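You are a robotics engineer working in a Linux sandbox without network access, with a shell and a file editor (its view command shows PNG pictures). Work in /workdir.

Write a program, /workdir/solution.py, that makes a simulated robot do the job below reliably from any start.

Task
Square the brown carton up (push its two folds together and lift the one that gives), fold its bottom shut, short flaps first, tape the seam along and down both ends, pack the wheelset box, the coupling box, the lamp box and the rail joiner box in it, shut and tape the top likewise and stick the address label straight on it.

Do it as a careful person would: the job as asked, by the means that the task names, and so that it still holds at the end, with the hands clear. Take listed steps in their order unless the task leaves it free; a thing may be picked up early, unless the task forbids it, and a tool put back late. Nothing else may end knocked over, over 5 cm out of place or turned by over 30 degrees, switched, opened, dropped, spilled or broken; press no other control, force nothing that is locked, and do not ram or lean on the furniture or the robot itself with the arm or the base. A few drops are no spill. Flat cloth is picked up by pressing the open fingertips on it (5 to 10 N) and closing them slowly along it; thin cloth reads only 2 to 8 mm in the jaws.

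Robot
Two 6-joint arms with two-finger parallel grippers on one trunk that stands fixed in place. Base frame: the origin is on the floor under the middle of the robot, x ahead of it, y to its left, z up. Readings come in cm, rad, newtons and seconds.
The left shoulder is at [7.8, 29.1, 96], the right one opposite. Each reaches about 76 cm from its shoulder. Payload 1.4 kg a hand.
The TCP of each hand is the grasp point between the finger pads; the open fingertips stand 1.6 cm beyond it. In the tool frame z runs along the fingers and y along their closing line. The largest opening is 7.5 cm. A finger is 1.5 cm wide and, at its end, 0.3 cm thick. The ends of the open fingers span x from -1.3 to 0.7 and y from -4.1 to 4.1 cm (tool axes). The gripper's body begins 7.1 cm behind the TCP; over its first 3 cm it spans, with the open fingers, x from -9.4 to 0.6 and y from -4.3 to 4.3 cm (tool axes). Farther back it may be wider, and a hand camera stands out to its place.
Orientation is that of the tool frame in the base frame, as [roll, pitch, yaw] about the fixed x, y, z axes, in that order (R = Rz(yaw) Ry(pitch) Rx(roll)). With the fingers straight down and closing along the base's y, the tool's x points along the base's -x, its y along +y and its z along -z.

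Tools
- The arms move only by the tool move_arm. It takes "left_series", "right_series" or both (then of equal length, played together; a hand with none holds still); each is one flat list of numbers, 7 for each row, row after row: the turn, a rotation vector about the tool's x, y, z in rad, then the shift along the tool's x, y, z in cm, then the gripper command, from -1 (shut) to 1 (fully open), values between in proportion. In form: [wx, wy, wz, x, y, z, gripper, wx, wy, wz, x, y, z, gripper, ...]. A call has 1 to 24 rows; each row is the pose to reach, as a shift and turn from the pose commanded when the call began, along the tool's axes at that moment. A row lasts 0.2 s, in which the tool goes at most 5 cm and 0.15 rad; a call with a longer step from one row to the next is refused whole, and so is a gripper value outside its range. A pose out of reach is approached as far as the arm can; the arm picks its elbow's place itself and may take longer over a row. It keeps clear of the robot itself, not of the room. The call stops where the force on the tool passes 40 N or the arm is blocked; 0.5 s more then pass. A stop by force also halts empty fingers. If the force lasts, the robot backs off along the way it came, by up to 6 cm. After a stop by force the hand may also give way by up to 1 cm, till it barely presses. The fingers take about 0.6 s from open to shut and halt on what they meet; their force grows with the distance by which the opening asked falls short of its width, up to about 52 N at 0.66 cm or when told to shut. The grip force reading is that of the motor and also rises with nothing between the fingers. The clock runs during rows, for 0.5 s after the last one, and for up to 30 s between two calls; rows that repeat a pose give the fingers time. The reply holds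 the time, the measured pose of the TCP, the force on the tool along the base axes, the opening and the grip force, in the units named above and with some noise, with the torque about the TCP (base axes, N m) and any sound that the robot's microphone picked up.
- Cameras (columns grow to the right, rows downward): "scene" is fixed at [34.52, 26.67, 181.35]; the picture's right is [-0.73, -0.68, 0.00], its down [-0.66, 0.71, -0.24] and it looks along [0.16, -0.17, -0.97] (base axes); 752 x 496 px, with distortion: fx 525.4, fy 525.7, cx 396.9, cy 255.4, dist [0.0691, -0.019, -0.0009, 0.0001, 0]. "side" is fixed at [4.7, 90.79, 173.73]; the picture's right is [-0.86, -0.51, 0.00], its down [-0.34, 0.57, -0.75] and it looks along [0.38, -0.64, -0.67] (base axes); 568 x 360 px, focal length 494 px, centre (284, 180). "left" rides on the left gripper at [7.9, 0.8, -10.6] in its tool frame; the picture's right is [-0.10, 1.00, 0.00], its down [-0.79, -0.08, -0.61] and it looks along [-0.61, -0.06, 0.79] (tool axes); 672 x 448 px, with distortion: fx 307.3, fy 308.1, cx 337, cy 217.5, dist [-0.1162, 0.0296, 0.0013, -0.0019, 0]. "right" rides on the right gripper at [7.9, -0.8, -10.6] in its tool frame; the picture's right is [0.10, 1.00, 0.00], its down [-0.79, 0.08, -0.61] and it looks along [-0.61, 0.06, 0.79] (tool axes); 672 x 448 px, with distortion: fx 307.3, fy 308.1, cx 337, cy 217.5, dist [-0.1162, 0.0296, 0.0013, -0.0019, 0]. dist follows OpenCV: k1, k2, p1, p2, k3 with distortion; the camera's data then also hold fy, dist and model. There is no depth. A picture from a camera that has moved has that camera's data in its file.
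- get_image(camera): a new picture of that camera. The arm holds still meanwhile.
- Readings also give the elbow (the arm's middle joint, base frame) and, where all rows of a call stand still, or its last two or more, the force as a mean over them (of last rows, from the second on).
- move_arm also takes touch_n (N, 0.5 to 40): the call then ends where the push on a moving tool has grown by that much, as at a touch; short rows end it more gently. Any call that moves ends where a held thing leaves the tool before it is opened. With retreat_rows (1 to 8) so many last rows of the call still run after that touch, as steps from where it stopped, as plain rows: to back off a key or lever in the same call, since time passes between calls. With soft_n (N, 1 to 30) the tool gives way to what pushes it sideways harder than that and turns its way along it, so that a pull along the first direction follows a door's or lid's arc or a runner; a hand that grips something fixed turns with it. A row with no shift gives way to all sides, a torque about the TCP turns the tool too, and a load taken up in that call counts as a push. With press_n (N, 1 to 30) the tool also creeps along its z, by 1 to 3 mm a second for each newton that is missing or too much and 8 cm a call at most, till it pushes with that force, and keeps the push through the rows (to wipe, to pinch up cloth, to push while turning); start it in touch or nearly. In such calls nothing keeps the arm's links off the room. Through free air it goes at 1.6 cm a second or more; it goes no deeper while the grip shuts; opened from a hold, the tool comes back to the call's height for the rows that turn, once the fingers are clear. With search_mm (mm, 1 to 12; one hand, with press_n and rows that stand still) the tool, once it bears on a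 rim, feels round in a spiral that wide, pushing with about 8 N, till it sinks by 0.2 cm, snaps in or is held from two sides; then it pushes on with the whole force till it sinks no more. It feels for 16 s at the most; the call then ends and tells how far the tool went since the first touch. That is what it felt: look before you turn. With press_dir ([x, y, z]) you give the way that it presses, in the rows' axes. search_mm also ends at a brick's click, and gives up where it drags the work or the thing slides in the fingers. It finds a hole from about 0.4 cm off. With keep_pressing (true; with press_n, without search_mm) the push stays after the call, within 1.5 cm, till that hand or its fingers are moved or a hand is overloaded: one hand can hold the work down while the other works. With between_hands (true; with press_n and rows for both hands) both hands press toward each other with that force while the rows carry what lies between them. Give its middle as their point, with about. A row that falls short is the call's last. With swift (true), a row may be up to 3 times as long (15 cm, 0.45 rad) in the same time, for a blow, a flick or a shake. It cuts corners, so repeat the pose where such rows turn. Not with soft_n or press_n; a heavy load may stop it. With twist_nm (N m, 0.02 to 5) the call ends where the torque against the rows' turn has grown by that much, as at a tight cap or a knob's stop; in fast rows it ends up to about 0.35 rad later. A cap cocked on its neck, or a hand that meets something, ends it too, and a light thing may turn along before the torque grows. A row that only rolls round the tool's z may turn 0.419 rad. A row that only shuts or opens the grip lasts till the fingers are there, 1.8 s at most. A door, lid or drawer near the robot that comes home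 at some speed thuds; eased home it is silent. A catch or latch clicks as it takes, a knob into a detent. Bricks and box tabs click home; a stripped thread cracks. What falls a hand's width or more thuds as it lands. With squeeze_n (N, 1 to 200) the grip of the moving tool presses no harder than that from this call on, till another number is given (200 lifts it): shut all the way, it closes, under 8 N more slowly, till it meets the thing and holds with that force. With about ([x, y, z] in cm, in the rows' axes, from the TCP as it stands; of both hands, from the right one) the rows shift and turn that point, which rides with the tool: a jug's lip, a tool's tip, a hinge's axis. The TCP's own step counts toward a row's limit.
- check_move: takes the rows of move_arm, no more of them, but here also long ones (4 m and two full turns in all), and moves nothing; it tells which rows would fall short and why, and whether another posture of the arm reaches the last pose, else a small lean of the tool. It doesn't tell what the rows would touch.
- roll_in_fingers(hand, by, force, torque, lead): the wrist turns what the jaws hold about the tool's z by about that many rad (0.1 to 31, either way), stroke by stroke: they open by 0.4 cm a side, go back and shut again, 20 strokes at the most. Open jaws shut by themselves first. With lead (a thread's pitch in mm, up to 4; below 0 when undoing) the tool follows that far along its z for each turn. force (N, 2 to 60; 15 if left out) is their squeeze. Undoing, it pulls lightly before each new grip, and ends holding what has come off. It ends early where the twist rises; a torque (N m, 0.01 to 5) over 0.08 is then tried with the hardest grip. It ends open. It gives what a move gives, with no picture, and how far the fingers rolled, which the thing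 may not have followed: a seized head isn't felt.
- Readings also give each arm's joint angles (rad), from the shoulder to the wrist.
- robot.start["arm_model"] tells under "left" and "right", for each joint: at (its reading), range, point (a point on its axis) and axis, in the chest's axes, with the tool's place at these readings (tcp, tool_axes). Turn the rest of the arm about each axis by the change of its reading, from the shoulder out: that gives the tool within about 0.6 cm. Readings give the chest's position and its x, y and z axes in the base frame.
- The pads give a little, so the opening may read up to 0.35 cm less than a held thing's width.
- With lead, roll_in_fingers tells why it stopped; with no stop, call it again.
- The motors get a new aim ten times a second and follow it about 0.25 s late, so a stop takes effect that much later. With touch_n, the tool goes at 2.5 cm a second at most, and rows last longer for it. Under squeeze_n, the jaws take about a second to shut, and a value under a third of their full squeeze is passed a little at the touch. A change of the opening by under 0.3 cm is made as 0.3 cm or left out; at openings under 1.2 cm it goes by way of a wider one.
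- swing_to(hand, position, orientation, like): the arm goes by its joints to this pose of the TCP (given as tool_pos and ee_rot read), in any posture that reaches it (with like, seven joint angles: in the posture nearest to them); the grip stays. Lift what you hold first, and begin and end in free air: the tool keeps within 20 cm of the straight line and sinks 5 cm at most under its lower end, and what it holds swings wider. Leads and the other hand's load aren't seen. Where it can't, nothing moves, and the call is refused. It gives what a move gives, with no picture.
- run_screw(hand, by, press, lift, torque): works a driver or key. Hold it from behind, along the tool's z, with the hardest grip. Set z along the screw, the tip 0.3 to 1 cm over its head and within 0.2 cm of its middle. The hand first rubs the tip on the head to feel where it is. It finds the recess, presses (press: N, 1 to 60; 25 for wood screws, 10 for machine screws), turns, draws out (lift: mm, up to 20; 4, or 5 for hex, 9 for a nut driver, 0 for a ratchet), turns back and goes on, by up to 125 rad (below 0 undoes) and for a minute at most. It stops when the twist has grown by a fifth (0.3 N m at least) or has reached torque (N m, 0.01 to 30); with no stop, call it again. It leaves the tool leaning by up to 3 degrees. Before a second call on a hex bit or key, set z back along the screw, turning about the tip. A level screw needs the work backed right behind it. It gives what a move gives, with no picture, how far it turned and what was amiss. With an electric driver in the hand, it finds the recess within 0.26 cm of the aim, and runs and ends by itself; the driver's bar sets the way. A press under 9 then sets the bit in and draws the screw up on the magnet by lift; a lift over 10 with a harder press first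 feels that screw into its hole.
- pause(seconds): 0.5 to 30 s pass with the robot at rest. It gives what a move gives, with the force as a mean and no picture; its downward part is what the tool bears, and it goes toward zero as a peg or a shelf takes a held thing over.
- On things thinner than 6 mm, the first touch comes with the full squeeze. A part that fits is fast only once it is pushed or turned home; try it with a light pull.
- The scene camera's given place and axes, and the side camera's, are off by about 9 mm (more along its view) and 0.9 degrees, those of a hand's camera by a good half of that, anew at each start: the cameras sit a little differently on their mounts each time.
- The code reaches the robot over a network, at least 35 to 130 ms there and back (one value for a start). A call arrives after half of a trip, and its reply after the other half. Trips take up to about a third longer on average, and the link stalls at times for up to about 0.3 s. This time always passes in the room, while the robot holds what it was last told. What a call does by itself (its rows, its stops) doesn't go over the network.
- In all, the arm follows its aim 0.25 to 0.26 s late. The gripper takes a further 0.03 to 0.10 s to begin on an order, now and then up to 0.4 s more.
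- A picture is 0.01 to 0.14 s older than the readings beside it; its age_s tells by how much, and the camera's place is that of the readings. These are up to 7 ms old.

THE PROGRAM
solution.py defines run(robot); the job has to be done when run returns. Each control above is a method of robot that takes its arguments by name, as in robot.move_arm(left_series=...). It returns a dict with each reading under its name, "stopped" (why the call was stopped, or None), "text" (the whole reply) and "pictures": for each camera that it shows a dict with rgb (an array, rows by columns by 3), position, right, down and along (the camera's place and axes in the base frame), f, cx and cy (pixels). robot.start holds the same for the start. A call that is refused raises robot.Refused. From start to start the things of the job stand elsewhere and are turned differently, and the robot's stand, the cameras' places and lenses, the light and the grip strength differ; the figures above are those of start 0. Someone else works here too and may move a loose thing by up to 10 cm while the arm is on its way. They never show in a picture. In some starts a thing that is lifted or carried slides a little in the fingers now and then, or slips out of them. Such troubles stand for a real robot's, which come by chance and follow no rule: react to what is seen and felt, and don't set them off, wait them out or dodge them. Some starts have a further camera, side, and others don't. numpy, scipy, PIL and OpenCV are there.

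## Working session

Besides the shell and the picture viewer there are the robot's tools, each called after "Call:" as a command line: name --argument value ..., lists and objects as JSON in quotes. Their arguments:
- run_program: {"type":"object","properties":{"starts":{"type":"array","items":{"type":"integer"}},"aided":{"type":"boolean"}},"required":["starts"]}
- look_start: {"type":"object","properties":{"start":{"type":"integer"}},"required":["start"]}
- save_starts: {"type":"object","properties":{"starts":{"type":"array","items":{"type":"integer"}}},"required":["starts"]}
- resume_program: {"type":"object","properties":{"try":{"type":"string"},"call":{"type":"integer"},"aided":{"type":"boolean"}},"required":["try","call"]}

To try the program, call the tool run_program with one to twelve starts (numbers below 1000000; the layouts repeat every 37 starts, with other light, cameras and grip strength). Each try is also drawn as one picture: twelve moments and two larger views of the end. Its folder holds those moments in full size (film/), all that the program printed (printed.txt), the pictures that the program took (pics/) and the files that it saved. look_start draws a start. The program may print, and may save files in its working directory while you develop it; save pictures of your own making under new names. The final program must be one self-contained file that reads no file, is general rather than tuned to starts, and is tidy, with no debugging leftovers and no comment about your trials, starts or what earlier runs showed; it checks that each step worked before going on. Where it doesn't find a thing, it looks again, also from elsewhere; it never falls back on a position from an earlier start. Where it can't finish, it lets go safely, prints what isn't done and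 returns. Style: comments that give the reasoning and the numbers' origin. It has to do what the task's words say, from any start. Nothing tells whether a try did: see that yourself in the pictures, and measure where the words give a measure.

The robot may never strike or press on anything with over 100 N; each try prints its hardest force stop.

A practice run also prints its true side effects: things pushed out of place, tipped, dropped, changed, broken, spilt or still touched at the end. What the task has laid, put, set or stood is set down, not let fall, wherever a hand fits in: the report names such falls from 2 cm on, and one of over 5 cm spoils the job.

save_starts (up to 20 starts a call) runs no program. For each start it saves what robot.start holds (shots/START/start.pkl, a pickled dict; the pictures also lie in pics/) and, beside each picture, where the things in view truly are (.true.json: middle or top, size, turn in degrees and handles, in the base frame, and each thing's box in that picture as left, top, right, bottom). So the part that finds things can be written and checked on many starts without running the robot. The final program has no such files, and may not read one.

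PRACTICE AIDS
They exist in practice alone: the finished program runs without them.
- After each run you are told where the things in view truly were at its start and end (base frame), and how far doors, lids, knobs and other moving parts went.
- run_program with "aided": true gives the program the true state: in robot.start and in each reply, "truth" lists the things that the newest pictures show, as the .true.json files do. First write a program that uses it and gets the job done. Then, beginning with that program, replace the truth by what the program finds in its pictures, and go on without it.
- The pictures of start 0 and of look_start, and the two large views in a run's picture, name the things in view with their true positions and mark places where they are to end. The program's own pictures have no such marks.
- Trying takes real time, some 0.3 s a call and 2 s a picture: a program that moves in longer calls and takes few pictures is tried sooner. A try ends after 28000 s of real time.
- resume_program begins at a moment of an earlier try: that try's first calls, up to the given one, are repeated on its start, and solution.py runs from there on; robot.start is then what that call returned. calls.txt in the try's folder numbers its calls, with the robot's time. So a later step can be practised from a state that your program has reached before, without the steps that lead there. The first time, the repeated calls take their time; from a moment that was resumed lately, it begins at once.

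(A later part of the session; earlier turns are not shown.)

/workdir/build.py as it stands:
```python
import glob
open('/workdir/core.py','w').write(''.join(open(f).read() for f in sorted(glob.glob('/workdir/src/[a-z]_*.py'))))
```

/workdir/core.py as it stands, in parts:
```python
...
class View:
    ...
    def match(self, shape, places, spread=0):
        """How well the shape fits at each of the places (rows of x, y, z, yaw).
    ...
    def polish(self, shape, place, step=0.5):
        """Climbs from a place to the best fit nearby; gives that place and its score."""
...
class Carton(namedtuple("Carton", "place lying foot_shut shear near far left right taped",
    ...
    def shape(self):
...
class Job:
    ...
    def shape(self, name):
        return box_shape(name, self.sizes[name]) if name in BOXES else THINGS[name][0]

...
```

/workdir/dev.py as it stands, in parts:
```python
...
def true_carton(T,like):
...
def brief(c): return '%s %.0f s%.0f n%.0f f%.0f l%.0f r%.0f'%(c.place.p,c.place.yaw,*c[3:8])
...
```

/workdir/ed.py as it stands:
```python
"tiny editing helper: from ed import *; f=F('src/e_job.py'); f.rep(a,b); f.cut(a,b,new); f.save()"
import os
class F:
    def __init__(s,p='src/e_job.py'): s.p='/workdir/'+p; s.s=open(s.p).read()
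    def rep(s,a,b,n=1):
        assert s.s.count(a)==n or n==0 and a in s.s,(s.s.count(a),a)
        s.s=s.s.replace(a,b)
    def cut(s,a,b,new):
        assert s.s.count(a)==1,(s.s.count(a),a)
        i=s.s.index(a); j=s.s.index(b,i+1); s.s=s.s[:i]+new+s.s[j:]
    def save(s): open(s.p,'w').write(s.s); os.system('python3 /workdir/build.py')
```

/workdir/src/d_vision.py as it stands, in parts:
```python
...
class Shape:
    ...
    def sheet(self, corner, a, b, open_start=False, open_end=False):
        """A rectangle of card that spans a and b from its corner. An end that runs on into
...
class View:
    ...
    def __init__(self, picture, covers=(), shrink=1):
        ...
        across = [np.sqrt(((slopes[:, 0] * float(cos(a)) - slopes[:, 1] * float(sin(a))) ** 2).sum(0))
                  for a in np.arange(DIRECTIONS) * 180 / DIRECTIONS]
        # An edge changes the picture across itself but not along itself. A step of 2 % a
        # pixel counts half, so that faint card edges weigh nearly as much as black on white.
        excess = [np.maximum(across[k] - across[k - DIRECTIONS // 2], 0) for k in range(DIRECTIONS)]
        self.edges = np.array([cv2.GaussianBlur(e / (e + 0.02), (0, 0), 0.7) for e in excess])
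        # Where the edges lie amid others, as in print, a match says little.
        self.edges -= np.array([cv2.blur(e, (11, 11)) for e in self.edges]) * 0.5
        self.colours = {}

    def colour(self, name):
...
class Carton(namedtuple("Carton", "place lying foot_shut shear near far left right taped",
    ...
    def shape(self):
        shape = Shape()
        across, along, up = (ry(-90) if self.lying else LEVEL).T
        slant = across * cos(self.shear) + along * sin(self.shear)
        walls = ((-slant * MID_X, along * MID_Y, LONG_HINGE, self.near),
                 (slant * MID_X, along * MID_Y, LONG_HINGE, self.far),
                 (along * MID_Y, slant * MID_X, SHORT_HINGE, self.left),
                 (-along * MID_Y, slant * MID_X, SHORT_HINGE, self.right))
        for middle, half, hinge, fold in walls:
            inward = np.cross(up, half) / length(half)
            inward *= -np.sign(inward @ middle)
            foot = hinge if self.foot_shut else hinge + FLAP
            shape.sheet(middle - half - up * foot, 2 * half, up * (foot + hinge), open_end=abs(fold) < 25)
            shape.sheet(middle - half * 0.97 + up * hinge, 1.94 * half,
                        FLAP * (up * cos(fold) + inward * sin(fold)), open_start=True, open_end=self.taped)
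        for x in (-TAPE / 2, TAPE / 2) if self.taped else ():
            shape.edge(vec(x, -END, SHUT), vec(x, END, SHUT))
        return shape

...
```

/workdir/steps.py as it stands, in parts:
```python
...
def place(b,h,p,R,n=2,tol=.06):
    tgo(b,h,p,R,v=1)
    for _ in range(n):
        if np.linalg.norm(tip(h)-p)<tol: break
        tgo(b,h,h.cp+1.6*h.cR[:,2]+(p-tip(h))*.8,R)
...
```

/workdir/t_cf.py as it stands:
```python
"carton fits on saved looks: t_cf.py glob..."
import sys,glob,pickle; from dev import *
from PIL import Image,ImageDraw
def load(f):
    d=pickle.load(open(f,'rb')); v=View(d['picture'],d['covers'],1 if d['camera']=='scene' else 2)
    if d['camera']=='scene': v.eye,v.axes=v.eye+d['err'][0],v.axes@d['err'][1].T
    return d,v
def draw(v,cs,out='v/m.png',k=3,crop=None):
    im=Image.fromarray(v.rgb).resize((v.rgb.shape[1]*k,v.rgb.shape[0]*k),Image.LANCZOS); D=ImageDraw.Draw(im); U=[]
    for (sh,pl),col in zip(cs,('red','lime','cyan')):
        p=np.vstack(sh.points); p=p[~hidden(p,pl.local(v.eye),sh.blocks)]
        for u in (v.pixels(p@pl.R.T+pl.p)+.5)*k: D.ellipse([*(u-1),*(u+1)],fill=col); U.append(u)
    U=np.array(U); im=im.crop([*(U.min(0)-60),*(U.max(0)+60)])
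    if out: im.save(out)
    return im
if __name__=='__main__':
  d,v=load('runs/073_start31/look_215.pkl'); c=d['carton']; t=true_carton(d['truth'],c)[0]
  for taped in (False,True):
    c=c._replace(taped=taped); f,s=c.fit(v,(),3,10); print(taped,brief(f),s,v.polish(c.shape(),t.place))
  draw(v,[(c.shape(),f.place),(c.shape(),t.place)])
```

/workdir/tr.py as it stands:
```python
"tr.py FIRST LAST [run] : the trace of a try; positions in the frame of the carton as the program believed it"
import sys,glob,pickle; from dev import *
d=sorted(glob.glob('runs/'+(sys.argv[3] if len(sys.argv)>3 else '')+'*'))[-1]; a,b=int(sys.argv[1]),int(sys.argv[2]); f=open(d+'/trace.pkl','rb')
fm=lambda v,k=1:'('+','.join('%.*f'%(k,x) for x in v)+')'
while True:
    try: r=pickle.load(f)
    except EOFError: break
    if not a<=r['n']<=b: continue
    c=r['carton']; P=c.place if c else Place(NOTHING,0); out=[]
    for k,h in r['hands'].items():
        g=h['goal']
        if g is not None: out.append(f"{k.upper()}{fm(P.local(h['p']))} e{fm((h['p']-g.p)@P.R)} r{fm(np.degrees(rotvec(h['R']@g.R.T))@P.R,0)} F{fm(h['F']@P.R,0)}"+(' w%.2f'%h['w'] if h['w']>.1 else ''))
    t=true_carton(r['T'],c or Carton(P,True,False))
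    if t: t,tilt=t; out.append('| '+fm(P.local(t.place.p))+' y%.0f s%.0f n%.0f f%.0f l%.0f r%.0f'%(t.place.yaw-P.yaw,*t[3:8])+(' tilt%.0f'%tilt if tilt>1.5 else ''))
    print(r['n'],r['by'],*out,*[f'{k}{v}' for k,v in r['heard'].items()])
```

Call:
resume_program --try "074_start31" --call 290 --aided true

```text
start 31: the program ran to its end; ended at 1229 s after 302 calls; force stops 0; side effects: pk board was pushed out of place; picture: runs/075_start31/film.png
truly, at the start (base frame, cm): brown carton middle [48.0, 20.5, 80.2], turned -90.0 degrees; wheelset box middle [45.0, -12.7, 83.1], turned 0.0 degrees; brown carton inside top [44.0, 20.5, 87.6], turned -90.0 degrees; coupling box middle [44.9, -22.1, 82.6], turned 2.0 degrees; lamp box middle [55.3, -12.7, 82.8], turned -2.0 degrees; rail joiner box middle [55.0, -22.1, 82.7], turned -2.0 degrees; address label middle [67.0, -17.5, 88.9], turned -90.0 degrees; spares board middle [56.0, -17.5, 80.7], turned -90.0 degrees; brown carton back bottom flap middle [39.7, 6.0, 81.1], turned to 0.0 degrees (shut 90.0, open 0.0); brown carton right bottom flap middle [40.1, 2.7, 80.4], turned to -0.0 degrees (shut 90.0, open 0.0); brown carton front bottom flap middle [39.7, 20.5, 80.2], turned to 0.0 degrees (shut 90.0, open 0.0); brown carton left bottom flap middle [40.1, 23.8, 80.8], turned to 0.0 degrees (shut 90.0, open 0.0); brown carton back wall middle [48.0, 6.0, 81.1], turned to 178.0 degrees (shut 90.0, open 0.0); label feeder middle [69.6, -17.5, 85.1], turned -90.0 degrees; brown carton right wall middle [48.0, 2.7, 80.4], turned to 2.0 degrees (shut 90.0, open 0.0); brown carton left wall middle [48.0, 23.8, 80.8], turned to 2.0 degrees (shut 90.0, open 0.0)
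truly, at the end (base frame, cm): brown carton middle [41.9, -15.4, 80.2], turned 174.0 degrees; wheelset box middle [49.0, -13.8, 82.3], turned -6.0 degrees; brown carton inside top [42.3, -11.5, 87.6], turned 174.0 degrees; coupling box middle [37.7, -12.4, 82.4], turned 5.0 degrees; lamp box middle [49.1, -13.5, 86.1], turned -6.0 degrees; rail joiner box middle [43.7, -12.5, 82.9], turned -105.0 degrees; address label middle [66.6, -6.8, 88.9], turned -115.0 degrees; red tape gun middle [41.3, 60.1, 82.9], turned 97.0 degrees; brown carton back top flap middle [41.7, -23.7, 95.1], turned to -1.3 degrees (shut 90.0, open 0.0); brown carton right top flap middle [34.9, -19.0, 87.4], turned to 87.8 degrees (shut 90.0, open 0.0); brown carton front top flap middle [41.1, -23.5, 81.3], turned to 17.1 degrees (shut 90.0, open 0.0); brown carton left top flap middle [48.8, -21.5, 87.8], turned to 72.2 degrees (shut 90.0, open 0.0); brown carton back wall middle [42.6, -15.5, 95.0], turned to 87.5 degrees (shut 90.0, open 0.0); brown carton right wall middle [31.6, -14.3, 87.6], turned to 92.5 degrees (shut 90.0, open 0.0)
truly, parts that move: brown carton back bottom flap turns from 90 (shut) to 0 (open) degrees: 0 at the start, 0 to 90.1 on the way, 89.4 at the end; brown carton right bottom flap turns from 90 (shut) to 0 (open) degrees: -0 at the start, -0 to 89.8 on the way, 89.7 at the end; brown carton front bottom flap turns from 90 (shut) to 0 (open) degrees: 0 at the start, 0 to 90.1 on the way, 89.6 at the end; brown carton left bottom flap turns from 90 (shut) to 0 (open) degrees: 0 at the start, 0 to 89.8 on the way, 89.7 at the end; brown carton back wall turns from 90 (shut) to 0 (open) degrees: 178 at the start, 87.5 to 178 on the way, 87.5 at the end; brown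 carton right wall turns from 90 (shut) to 0 (open) degrees: 2 at the start, 2 to 92.5 on the way, 92.5 at the end; brown carton left wall turns from 90 (shut) to 0 (open) degrees: 2 at the start, 2 to 90.5 on the way, 90.5 at the end; brown carton left top flap turns from 90 (shut) to 0 (open) degrees: 0.1 at the start, 0.1 to 129.9 on the way, 72.2 at the end

   !! 377 ['the left forearm leant on something, up to 9 N']
   !! 378 ['the left forearm leant on something, up to 9 N']
   !! 379 ['the left forearm leant on something, up to 6 N']
   !! 380 ['the left forearm leant on something, up to 5 N']
    lamp box [45.7 29.2] 76 err [ 0.1 -0.1]
    383 true [45.6 24.8 84.7] -18 s-0 n1 f-0 l0 rnan tilt 0 | err [-0.1 -0.1] 0
[11] call 384 t777 pack the rail joiner box
    rail joiner box [39.7 -0.9] 36 err [-0.2 -0.1]
   !! 409 ['the left forearm leant on something, up to 5 N']
   !! 410 ['the left forearm leant on something, up to 8 N']
    rail joiner box [42.2 20.3] 67 err [-0.  -0.1]
    419 true [45.9 24.8 84.7] -20 s-0 n1 f-0 l0 r0 tilt 0 | err [-0.1 -0.2] 0
[12] call 420 t847 fold the short flaps of the top
    435 true [44.8 14.2 84.7] -21 s-0 n1 fnan l0 rnan tilt 0 | err [-0.2 -0.1] -0
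    445 true [44.8 14.  84.7] -21 s-0 n1 fnan l74 rnan tilt 0 | err [-0.1  0. ] -0 s+0 l-0 r+nan
[13] call 446 t910 fold the long flaps of the top
Once more, since the flap is jammed.
    464 true [45.6 14.3 84.7] -21 s-0 n0 fnan l74 rnan tilt 0 | err [-0.1 -0. ] 0 s+0 n+3 f+nan l+0 r+nan
    482 true [45.2 15.  84.7] -23 s-0 n-1 fnan l85 rnan tilt 0 | err [-0.  -0.1] 1 n+94 f+nan
[14] call 483 t1000 tape the top
   !! 497 ['stopped in row 4 (right hand): the held thing left the tool; the commanded pose is now the measured one']
Once more, since a move was stopped: stopped in row 4 (right hand): the held thing left the tool;.
    506 true [44.8  9.9 84.7] -17 s-0 n-1 fnan l81 rnan tilt 0 | err [-0.2  0.1] -0 s+0 n+1 f+nan l+2 r+nan
    522 true [45.1 13.3 84.7] -21 s-0 n-1 fnan l81 rnan tilt 0 | err [-0.1 -0. ] 0
Once more, since nothing was felt where it should be.
    552 true [ 38.9 -56.   99.2] -144 s-1 n-1 f9 l74 r134 tilt 14 | err [-6.5 59.8] 143 s+1 n+61 f+81 l-67 r-41
   !! 554 ['stopped in row 19 (right hand): the arm was blocked; the commanded pose is now the measured one']
Once more, since a move was stopped: stopped in row 19 (right hand): the arm was blocked; the com.
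    558 true [ 51.3 -19.8  87.6] -107 s-2 n-1 f19 l74 r95 tilt 90 | err [-9.3 19.5] 88 s+2 n-5 f+51 l-67 r-62
Once more, since nothing was felt where it should be.
    574 true [ 42.3 -20.1  87.6] -92 s2 n18 f-1 l73 r91 tilt 90 | err [ 0.1 20.6] 70 s-2 n-24 f+17 l-66 r-58
FAILED at call 585 Snag('nothing was felt where it should be') ['attempt:1001']
true [ 41.5 -10.7  87.4] -70 s0 n17 f-1 l72 r88 91.01299998543689
end call 592 t 1228.8 real 675 s
```

```bash
cd /workdir; head -12 runs/075*/printed.txt | cut -c1-150; python3 tr.py 447 481 | cut -c1-175 | grep -v travel; cat > t1.py <<'E'
from t_cf import *
d,v=load('runs/075_start31/look_482.pkl'); c=d['carton']; t=true_carton(d['truth'],c)[0]
c=c._replace(place=v.polish(c._replace(near=0).shape(),t.place)[0])
for name in('near','far','left','right'):
    print(name,[(a,int(100*v.match(c._replace(**{'near':0,name:a}).shape(),np.array([[*c.place.p,c.place.yaw]]))[0])) for a in range(0,100,10)])
print(brief(c)); draw(v,[(c._replace(near=0).shape(),c.place)])
E
python3 t1.py
```

```text
[9] call 290 t587 pack the coupling box
    coupling box [39.7 -0.6] 37 err [-0.2 -0.1]
    coupling box [48.2 -3.4] 38 err [-0.3 -0.2]
Once more, since the left hand can't reach [49. -3. 86.].
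    313 true [45.6 24.8 84.7] -18 s-0 n1 f2 l0 rnan tilt 0 | err [-0.2 -0.1] 0 s+0 n+2 f-2 l-3 r+nan
    coupling box [48.2 -3.4] 38 err [-0.3 -0.2]
    coupling box [39.9 -0.4] 40 err [-0.1 -0.2]
    coupling box [47.  18.7] 72 err [0.1 0.1]
    347 true [45.6 24.8 84.7] -18 s-0 n1 f2 l0 rnan tilt 0 | err [-0.2 -0.1] 1
[10] call 348 t707 pack the lamp box
    lamp box [39.7  2.5] 36 err [-0.1 -0.1]
   !! 375 ['the left forearm leant on something, up to 5 N']
450 roll_flap:1637 L(0.7,-3.6,7.9) e(0.2,0.3,0.1) r(0,-0,0) F(1,2,0) | (0.2,0.0,-0.1) y0 s-0 n1 f-0 l74 r80
451 roll_flap:1638 L(0.7,-4.7,3.3) e(0.2,0.7,-0.6) r(2,0,0) F(1,1,4) | (0.2,0.0,-0.1) y0 s-0 n1 f-0 l122 r105
452 roll_flap:1639 R(7.5,-7.7,9.4) e(0.0,-0.1,0.2) r(0,0,0) F(-1,-2,0) w4.48 | (0.2,0.0,-0.1) y0 s-0 n1 f-0 l122 r105
453 grip_card:1532 R(7.3,-7.8,9.2) e(-0.1,-0.2,0.0) r(0,-0,1) F(-0,-3,-0) w0.27 | (0.1,0.2,-0.1) y-1 s-0 n1 f-2 l120 r106
454 roll:1618 R(6.3,-7.4,9.0) e(0.2,0.2,1.0) r(2,0,0) F(-2,-5,11) w0.27 | (0.2,0.5,-0.1) y-1 s-0 n1 f13 l119 r106
455 roll:1618 R(5.2,-7.3,8.8) e(0.2,0.3,1.3) r(2,-1,1) F(0,-4,6) w0.27 | (0.2,0.6,-0.1) y-1 s-0 n1 f30 l119 r107
456 roll_flap:1644 L(0.7,-1.1,15.1) e(0.2,0.1,0.0) r(-0,-0,0) F(-2,-1,-1) | (0.2,0.6,-0.1) y-1 s-0 n1 f30 l83 r85
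457 roll:1618 R(3.8,-7.4,7.6) e(0.3,0.2,1.7) r(3,-2,0) F(-1,-1,6) w0.27 | (0.3,0.7,0.1) y-2 s-0 n1 f58 l87 r88
458 roll:1618 R(2.8,-7.3,7.5) e(-0.1,0.3,3.2) r(8,1,1) F(-2,-5,12) w0.27 | (0.4,1.5,1.6) y-2 s-0 n-12 f72 l88 r89 tilt8
459 roll:1621 R(7.8,-7.3,9.9) e(0.4,0.3,0.7) r(1,-2,1) F(-1,0,0) w0.25 | (0.6,0.7,0.3) y-2 s-0 n0 f-0 l74 r80 tilt2
460 clear_hands:1014 R(7.6,-7.5,9.6) e(-0.2,-0.2,-0.3) r(-1,1,-0) F(-1,-1,0) w1.77 | (0.8,0.6,-0.1) y-1 s-0 n0 f9 l74 r80
461 clear_hands:1024 R(7.6,-7.6,15.2) e(-0.2,-0.3,-0.7) r(-1,2,-0) F(-0,0,-1) w1.75 | (0.9,0.5,-0.1) y0 s-0 n0 f12 l74 r80
468 roll_flap:1637 L(0.4,-3.6,7.8) e(-0.1,0.3,-0.0) r(0,0,-0) F(0,0,-0) | (0.1,0.1,-0.0) y-0 s-0 n0 f12 l74 r80
469 roll_flap:1638 L(0.3,-4.8,3.1) e(-0.2,0.6,-0.7) r(2,1,0) F(-1,0,3) | (0.1,0.1,-0.1) y-0 s-0 n0 f15 l122 r106
470 roll_flap:1639 R(6.0,-8.2,8.5) e(-0.4,-0.6,-0.6) r(-1,2,-0) F(-1,-1,-0) w4.45 | (0.1,0.1,-0.1) y-0 s-0 n0 f15 l122 r106
471 grip_card:1532 R(6.2,-8.1,8.6) e(-0.2,-0.5,-0.5) r(-1,1,-0) F(-0,-4,1) w0.25 | (-0.1,0.3,-0.0) y-2 s-0 n0 f10 l120 r107
472 roll:1618 R(6.1,-8.0,8.4) e(-0.1,-0.4,0.3) r(0,1,-0) F(-2,-5,10) w0.27 | (-0.1,0.4,-0.0) y-2 s-0 n0 f13 l120 r107
473 roll:1618 R(5.2,-7.7,8.2) e(0.2,-0.1,0.7) r(1,-0,-1) F(2,-1,4) w0.27 | (-0.0,0.6,-0.1) y-2 s-0 n0 f30 l119 r108
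474 roll_flap:1644 L(0.4,-1.2,15.0) e(-0.1,0.0,-0.0) r(-0,-0,-0) F(-2,-1,-0) | (-0.0,0.6,-0.1) y-2 s-0 n0 f30 l83 r85
475 roll:1618 R(3.8,-7.9,7.2) e(0.3,-0.3,1.4) r(2,-1,-2) F(1,-1,5) w0.27 | (0.1,0.5,0.1) y-2 s-0 n0 f57 l87 r88
476 roll:1618 R(2.9,-8.1,6.5) e(-0.0,-0.5,2.2) r(5,1,-2) F(0,-7,12) w0.27 | (-0.3,0.5,0.6) y-2 s-0 n-5 f75 l89 r89 tilt3
477 roll_flap:1647 R(4.2,-7.8,8.0) e(-0.1,-0.2,0.1) r(0,1,-1) F(-0,-2,1) w0.27 | (-0.5,0.6,-0.1) y-2 s-0 n-1 f41 l85 r86
478 roll_flap:1649 R(4.1,-7.9,7.6) e(-0.2,-0.3,-0.3) r(-1,1,-1) F(-0,-1,-0) w2.45 | (-0.5,0.6,-0.0) y-2 s-0 n-1 f37 l85 r86
479 roll_flap:1650 R(3.8,-14.1,7.3) e(-0.4,-0.5,-0.6) r(-1,2,-1) F(0,2,-0) w2.45 | (-0.5,0.6,-0.1) y-2 s-0 n-1 f37 l85 r86
near [(0, 34), (10, 31), (20, 32), (30, 29), (40, 30), (50, 30), (60, 30), (70, 31), (80, 30), (90, 31)]
far [(0, 23), (10, 24), (20, 25), (30, 29), (40, 34), (50, 33), (60, 29), (70, 29), (80, 28), (90, 29)]
left [(0, 29), (10, 29), (20, 29), (30, 33), (40, 33), (50, 33), (60, 33), (70, 33), (80, 36), (90, 37)]
right [(0, 32), (10, 28), (20, 29), (30, 29), (40, 30), (50, 29), (60, 30), (70, 32), (80, 34), (90, 33)]
[45.3 15.  84.7] -23 s0 n3 f40 l74 r84
```

View /workdir/v/m.png

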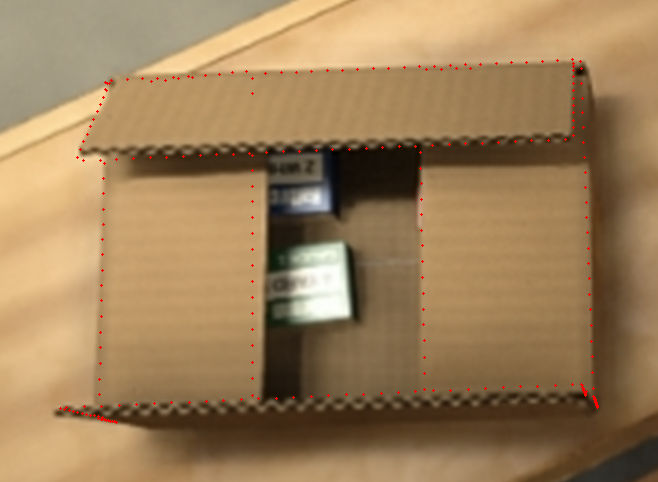

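```bash
cd /workdir; python3 tr.py 374 380 | cut -c1-150;  python3 tr.py 408 415 | cut -c1-150; python3 - <<'E'
from ed import *
f=F('src/d_vision.py')
f.rep('''        self.colours = {}
''','''        # A cut edge shows its flutes, a pattern that changes the picture in every direction.
        busy = np.min([cv2.GaussianBlur(slope, (0, 0), 1.3) for slope in across], 0)
        busy = np.maximum(busy - 1.2 * np.median(busy), 0)
        self.colours = {"flutes": busy / (busy + 0.015)}
''')
f.rep('''            shape.sheet(middle - half * 0.97 + up * hinge, 1.94 * half,
                        FLAP * (up * cos(fold) + inward * sin(fold)), open_start=True, open_end=self.taped)
''','''            flap = FLAP * (up * cos(fold) + inward * sin(fold))
            shape.sheet(middle - half * 0.97 + up * hinge, 1.94 * half, flap, open_start=True, open_end=self.taped)
            if flap[2] > 2:
                rims.append(middle + up * hinge + flap + half * np.linspace(-0.9, 0.9, 15)[:, None])
        if rims:
            shape.spots["flutes"] = np.vstack(rims)
''')
f.rep('''        for middle, half, hinge, fold in walls:''','''        rims = []
        for middle, half, hinge, fold in walls:''')
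f.save()
E
cat > t1.py <<'E'
from t_cf import *
ims=[]
for f in ('075_start31/look_482','072_start31/look_149','072_start31/look_103','072_start31/look_178'):
    d,v=load('runs/'+f+'.pkl'); ims.append(np.hstack([v.rgb[220:420,170:420],np.repeat((v.colours['flutes'][220:420,170:420,None]*255).astype(np.uint8),3,2)]))
Image.fromarray(np.vstack([np.hstack(ims[:2]),np.hstack(ims[2:])])).resize((1500,600)).save('v/m.png')
E
python3 t1.py
```

```text
374 feel:494 L(-1.8,6.3,-1.6) e(0.4,0.1,0.2) r(-0,-1,0) F(0,1,1) w3.51 | (0.1,0.2,-0.0) y-1 s-0 n1 f1 l0 rnan
375 feel:494 L(-1.3,6.4,-1.9) e(0.9,0.2,0.4) r(0,-2,0) F(-0,0,1) w3.51 | (0.2,0.2,0.1) y-1 s-0 n1 f1 l0 rnan
376 feel:494 L(-1.0,6.5,-2.1) e(1.2,0.3,0.5) r(0,-3,0) F(-1,0,3) w3.51 | (0.2,0.2,0.1) y-1 s-0 n1 f0 l0 rnan
377 feel:494 L(-0.7,6.5,-2.2) e(1.5,0.3,0.8) r(0,-4,0) F(-1,-0,4) w3.51 | (0.2,0.2,0.0) y-1 s-0 n1 f-2 l0 rnan
378 feel:497 L(-1.0,6.2,-2.0) e(1.2,0.0,0.2) r(-0,-3,0) F(-0,-0,1) w3.51 | (0.2,0.2,0.0) y-1 s-0 n1 f-2 l0 rnan
379 set_box_down:1817 L(-1.2,6.2,-2.0) e(1.0,0.0,0.2) r(-1,-3,0) F(-1,1,0) w4.81 | (0.1,0.2,-0.0) y-1 s-0 n1 f-1 l0 rnan
380 put_in:1876 L(1.5,6.4,15.7) e(0.0,0.2,-0.0) r(0,-0,0) F(3,-0,1) w4.81 | (0.1,0.2,-0.1) y-1 s-0 n1 f-0 l0 r0
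408 put_in:1874 L(-1.9,-6.1,0.7) e(0.3,0.1,0.2) r(0,-0,0) F(-1,-1,-1) w3.57 | (0.0,0.2,-0.0) y-0 s-0 n1 f-0 lnan r0
409 feel:490 L(-1.1,-5.8,-1.3) e(1.1,0.4,0.3) r(1,-2,0) F(-0,-1,1) w3.57 | (0.2,0.2,0.2) y0 s-0 n1 f-0 lnan r0 tilt2
410 feel:494 L(-1.6,-5.9,-2.0) e(0.6,0.3,0.1) r(0,-1,0) F(-1,-1,-0) w3.57 | (0.2,0.2,0.2) y0 s-0 n1 f-1 lnan r0 tilt2
411 feel:494 L(-2.0,-6.0,-2.4) e(0.2,0.2,0.1) r(0,-0,0) F(-0,-0,1) w3.57 | (0.2,0.2,0.2) y0 s-0 n1 f-1 lnan r0 tilt2
412 feel:494 L(-2.0,-6.1,-2.7) e(0.2,0.1,0.2) r(0,-0,0) F(0,-0,2) w3.57 | (0.1,0.2,-0.0) y0 s-0 n1 f-4 lnan r0
413 feel:494 L(-2.0,-6.1,-2.7) e(0.2,0.1,0.5) r(-0,-0,0) F(-0,1,6) w3.57 | (0.1,0.2,-0.0) y0 s-0 n1 f-4 lnan r0
414 feel:497 L(-2.0,-6.1,-2.7) e(0.2,0.1,0.3) r(-0,-0,0) F(-0,0,6) w3.57 | (0.1,0.2,-0.0) y0 s-0 n1 f-4 lnan r0
415 set_box_down:1817 L(-2.0,-6.1,-2.6) e(0.2,0.1,0.4) r(-0,-0,0) F(-0,-0,0) w4.77 | (0.1,0.2,0.0) y0 s-0 n1 f-4 lnan r0
```

View /workdir/v/m.png

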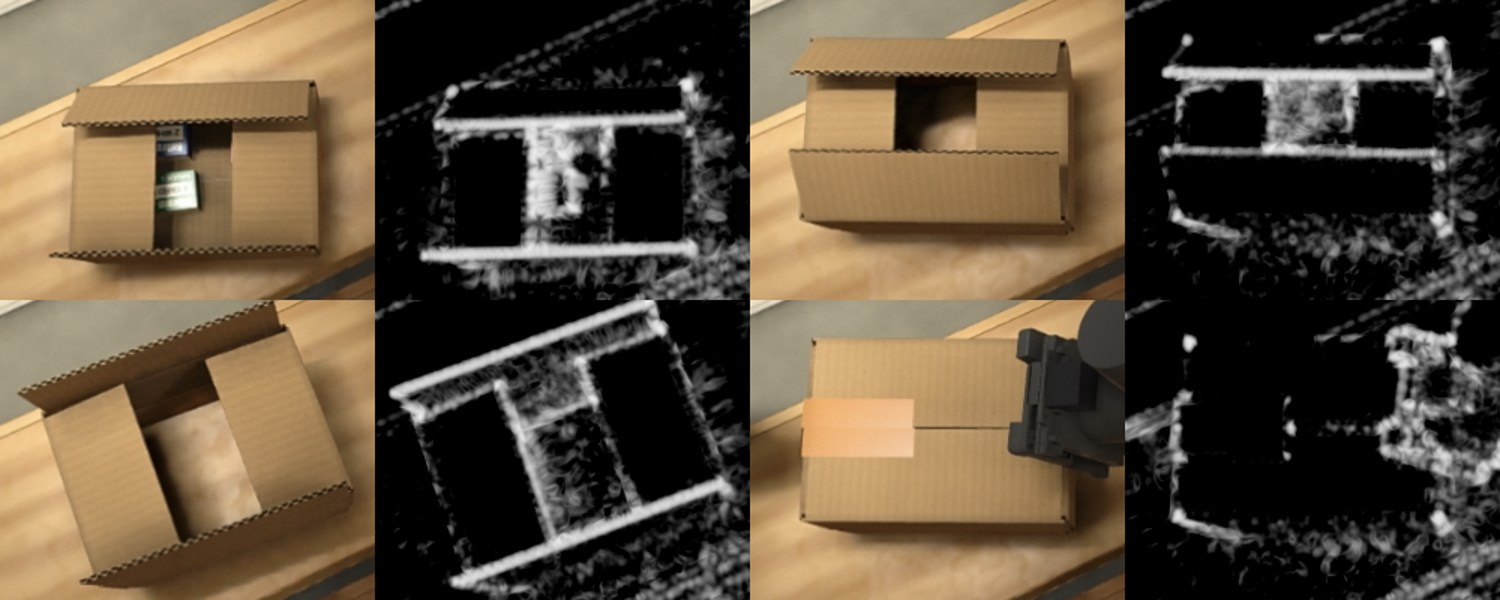

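```bash
cd /workdir; ls; wc -l src/*.py
```

```text
__pycache__
aik.py
build.py
ck
core.py
crop.py
dev.py
ed.py
fake.py
fitk.py
geo.py
kin.py
last.sh
lib.py
model.pkl
mont.py
pics
plan.py
r1.py
reach1.py
reach2.py
reach3.py
reach4.py
reach5.py
runs
s1.py
s2.py
s3.py
s4.py
s5.py
s6.py
shots
solution.py
src
start0
states
steps.py
t1.py
t_bar.py
t_bx.py
t_cal.py
t_cf.py
t_cf2.py
t_cf3.py
t_depth.py
t_pk.py
t_pk2.py
t_static.py
t_w.py
tab.py
tab2.py
tab3.py
tab4.py
tops.py
tr.py
util.py
v
vis.py
x1.py
x2.py
  142 src/a_base.py
  157 src/b_arm.py
  255 src/c_rig.py
  370 src/d_vision.py
 1017 src/e_job.py
 1941 total
```

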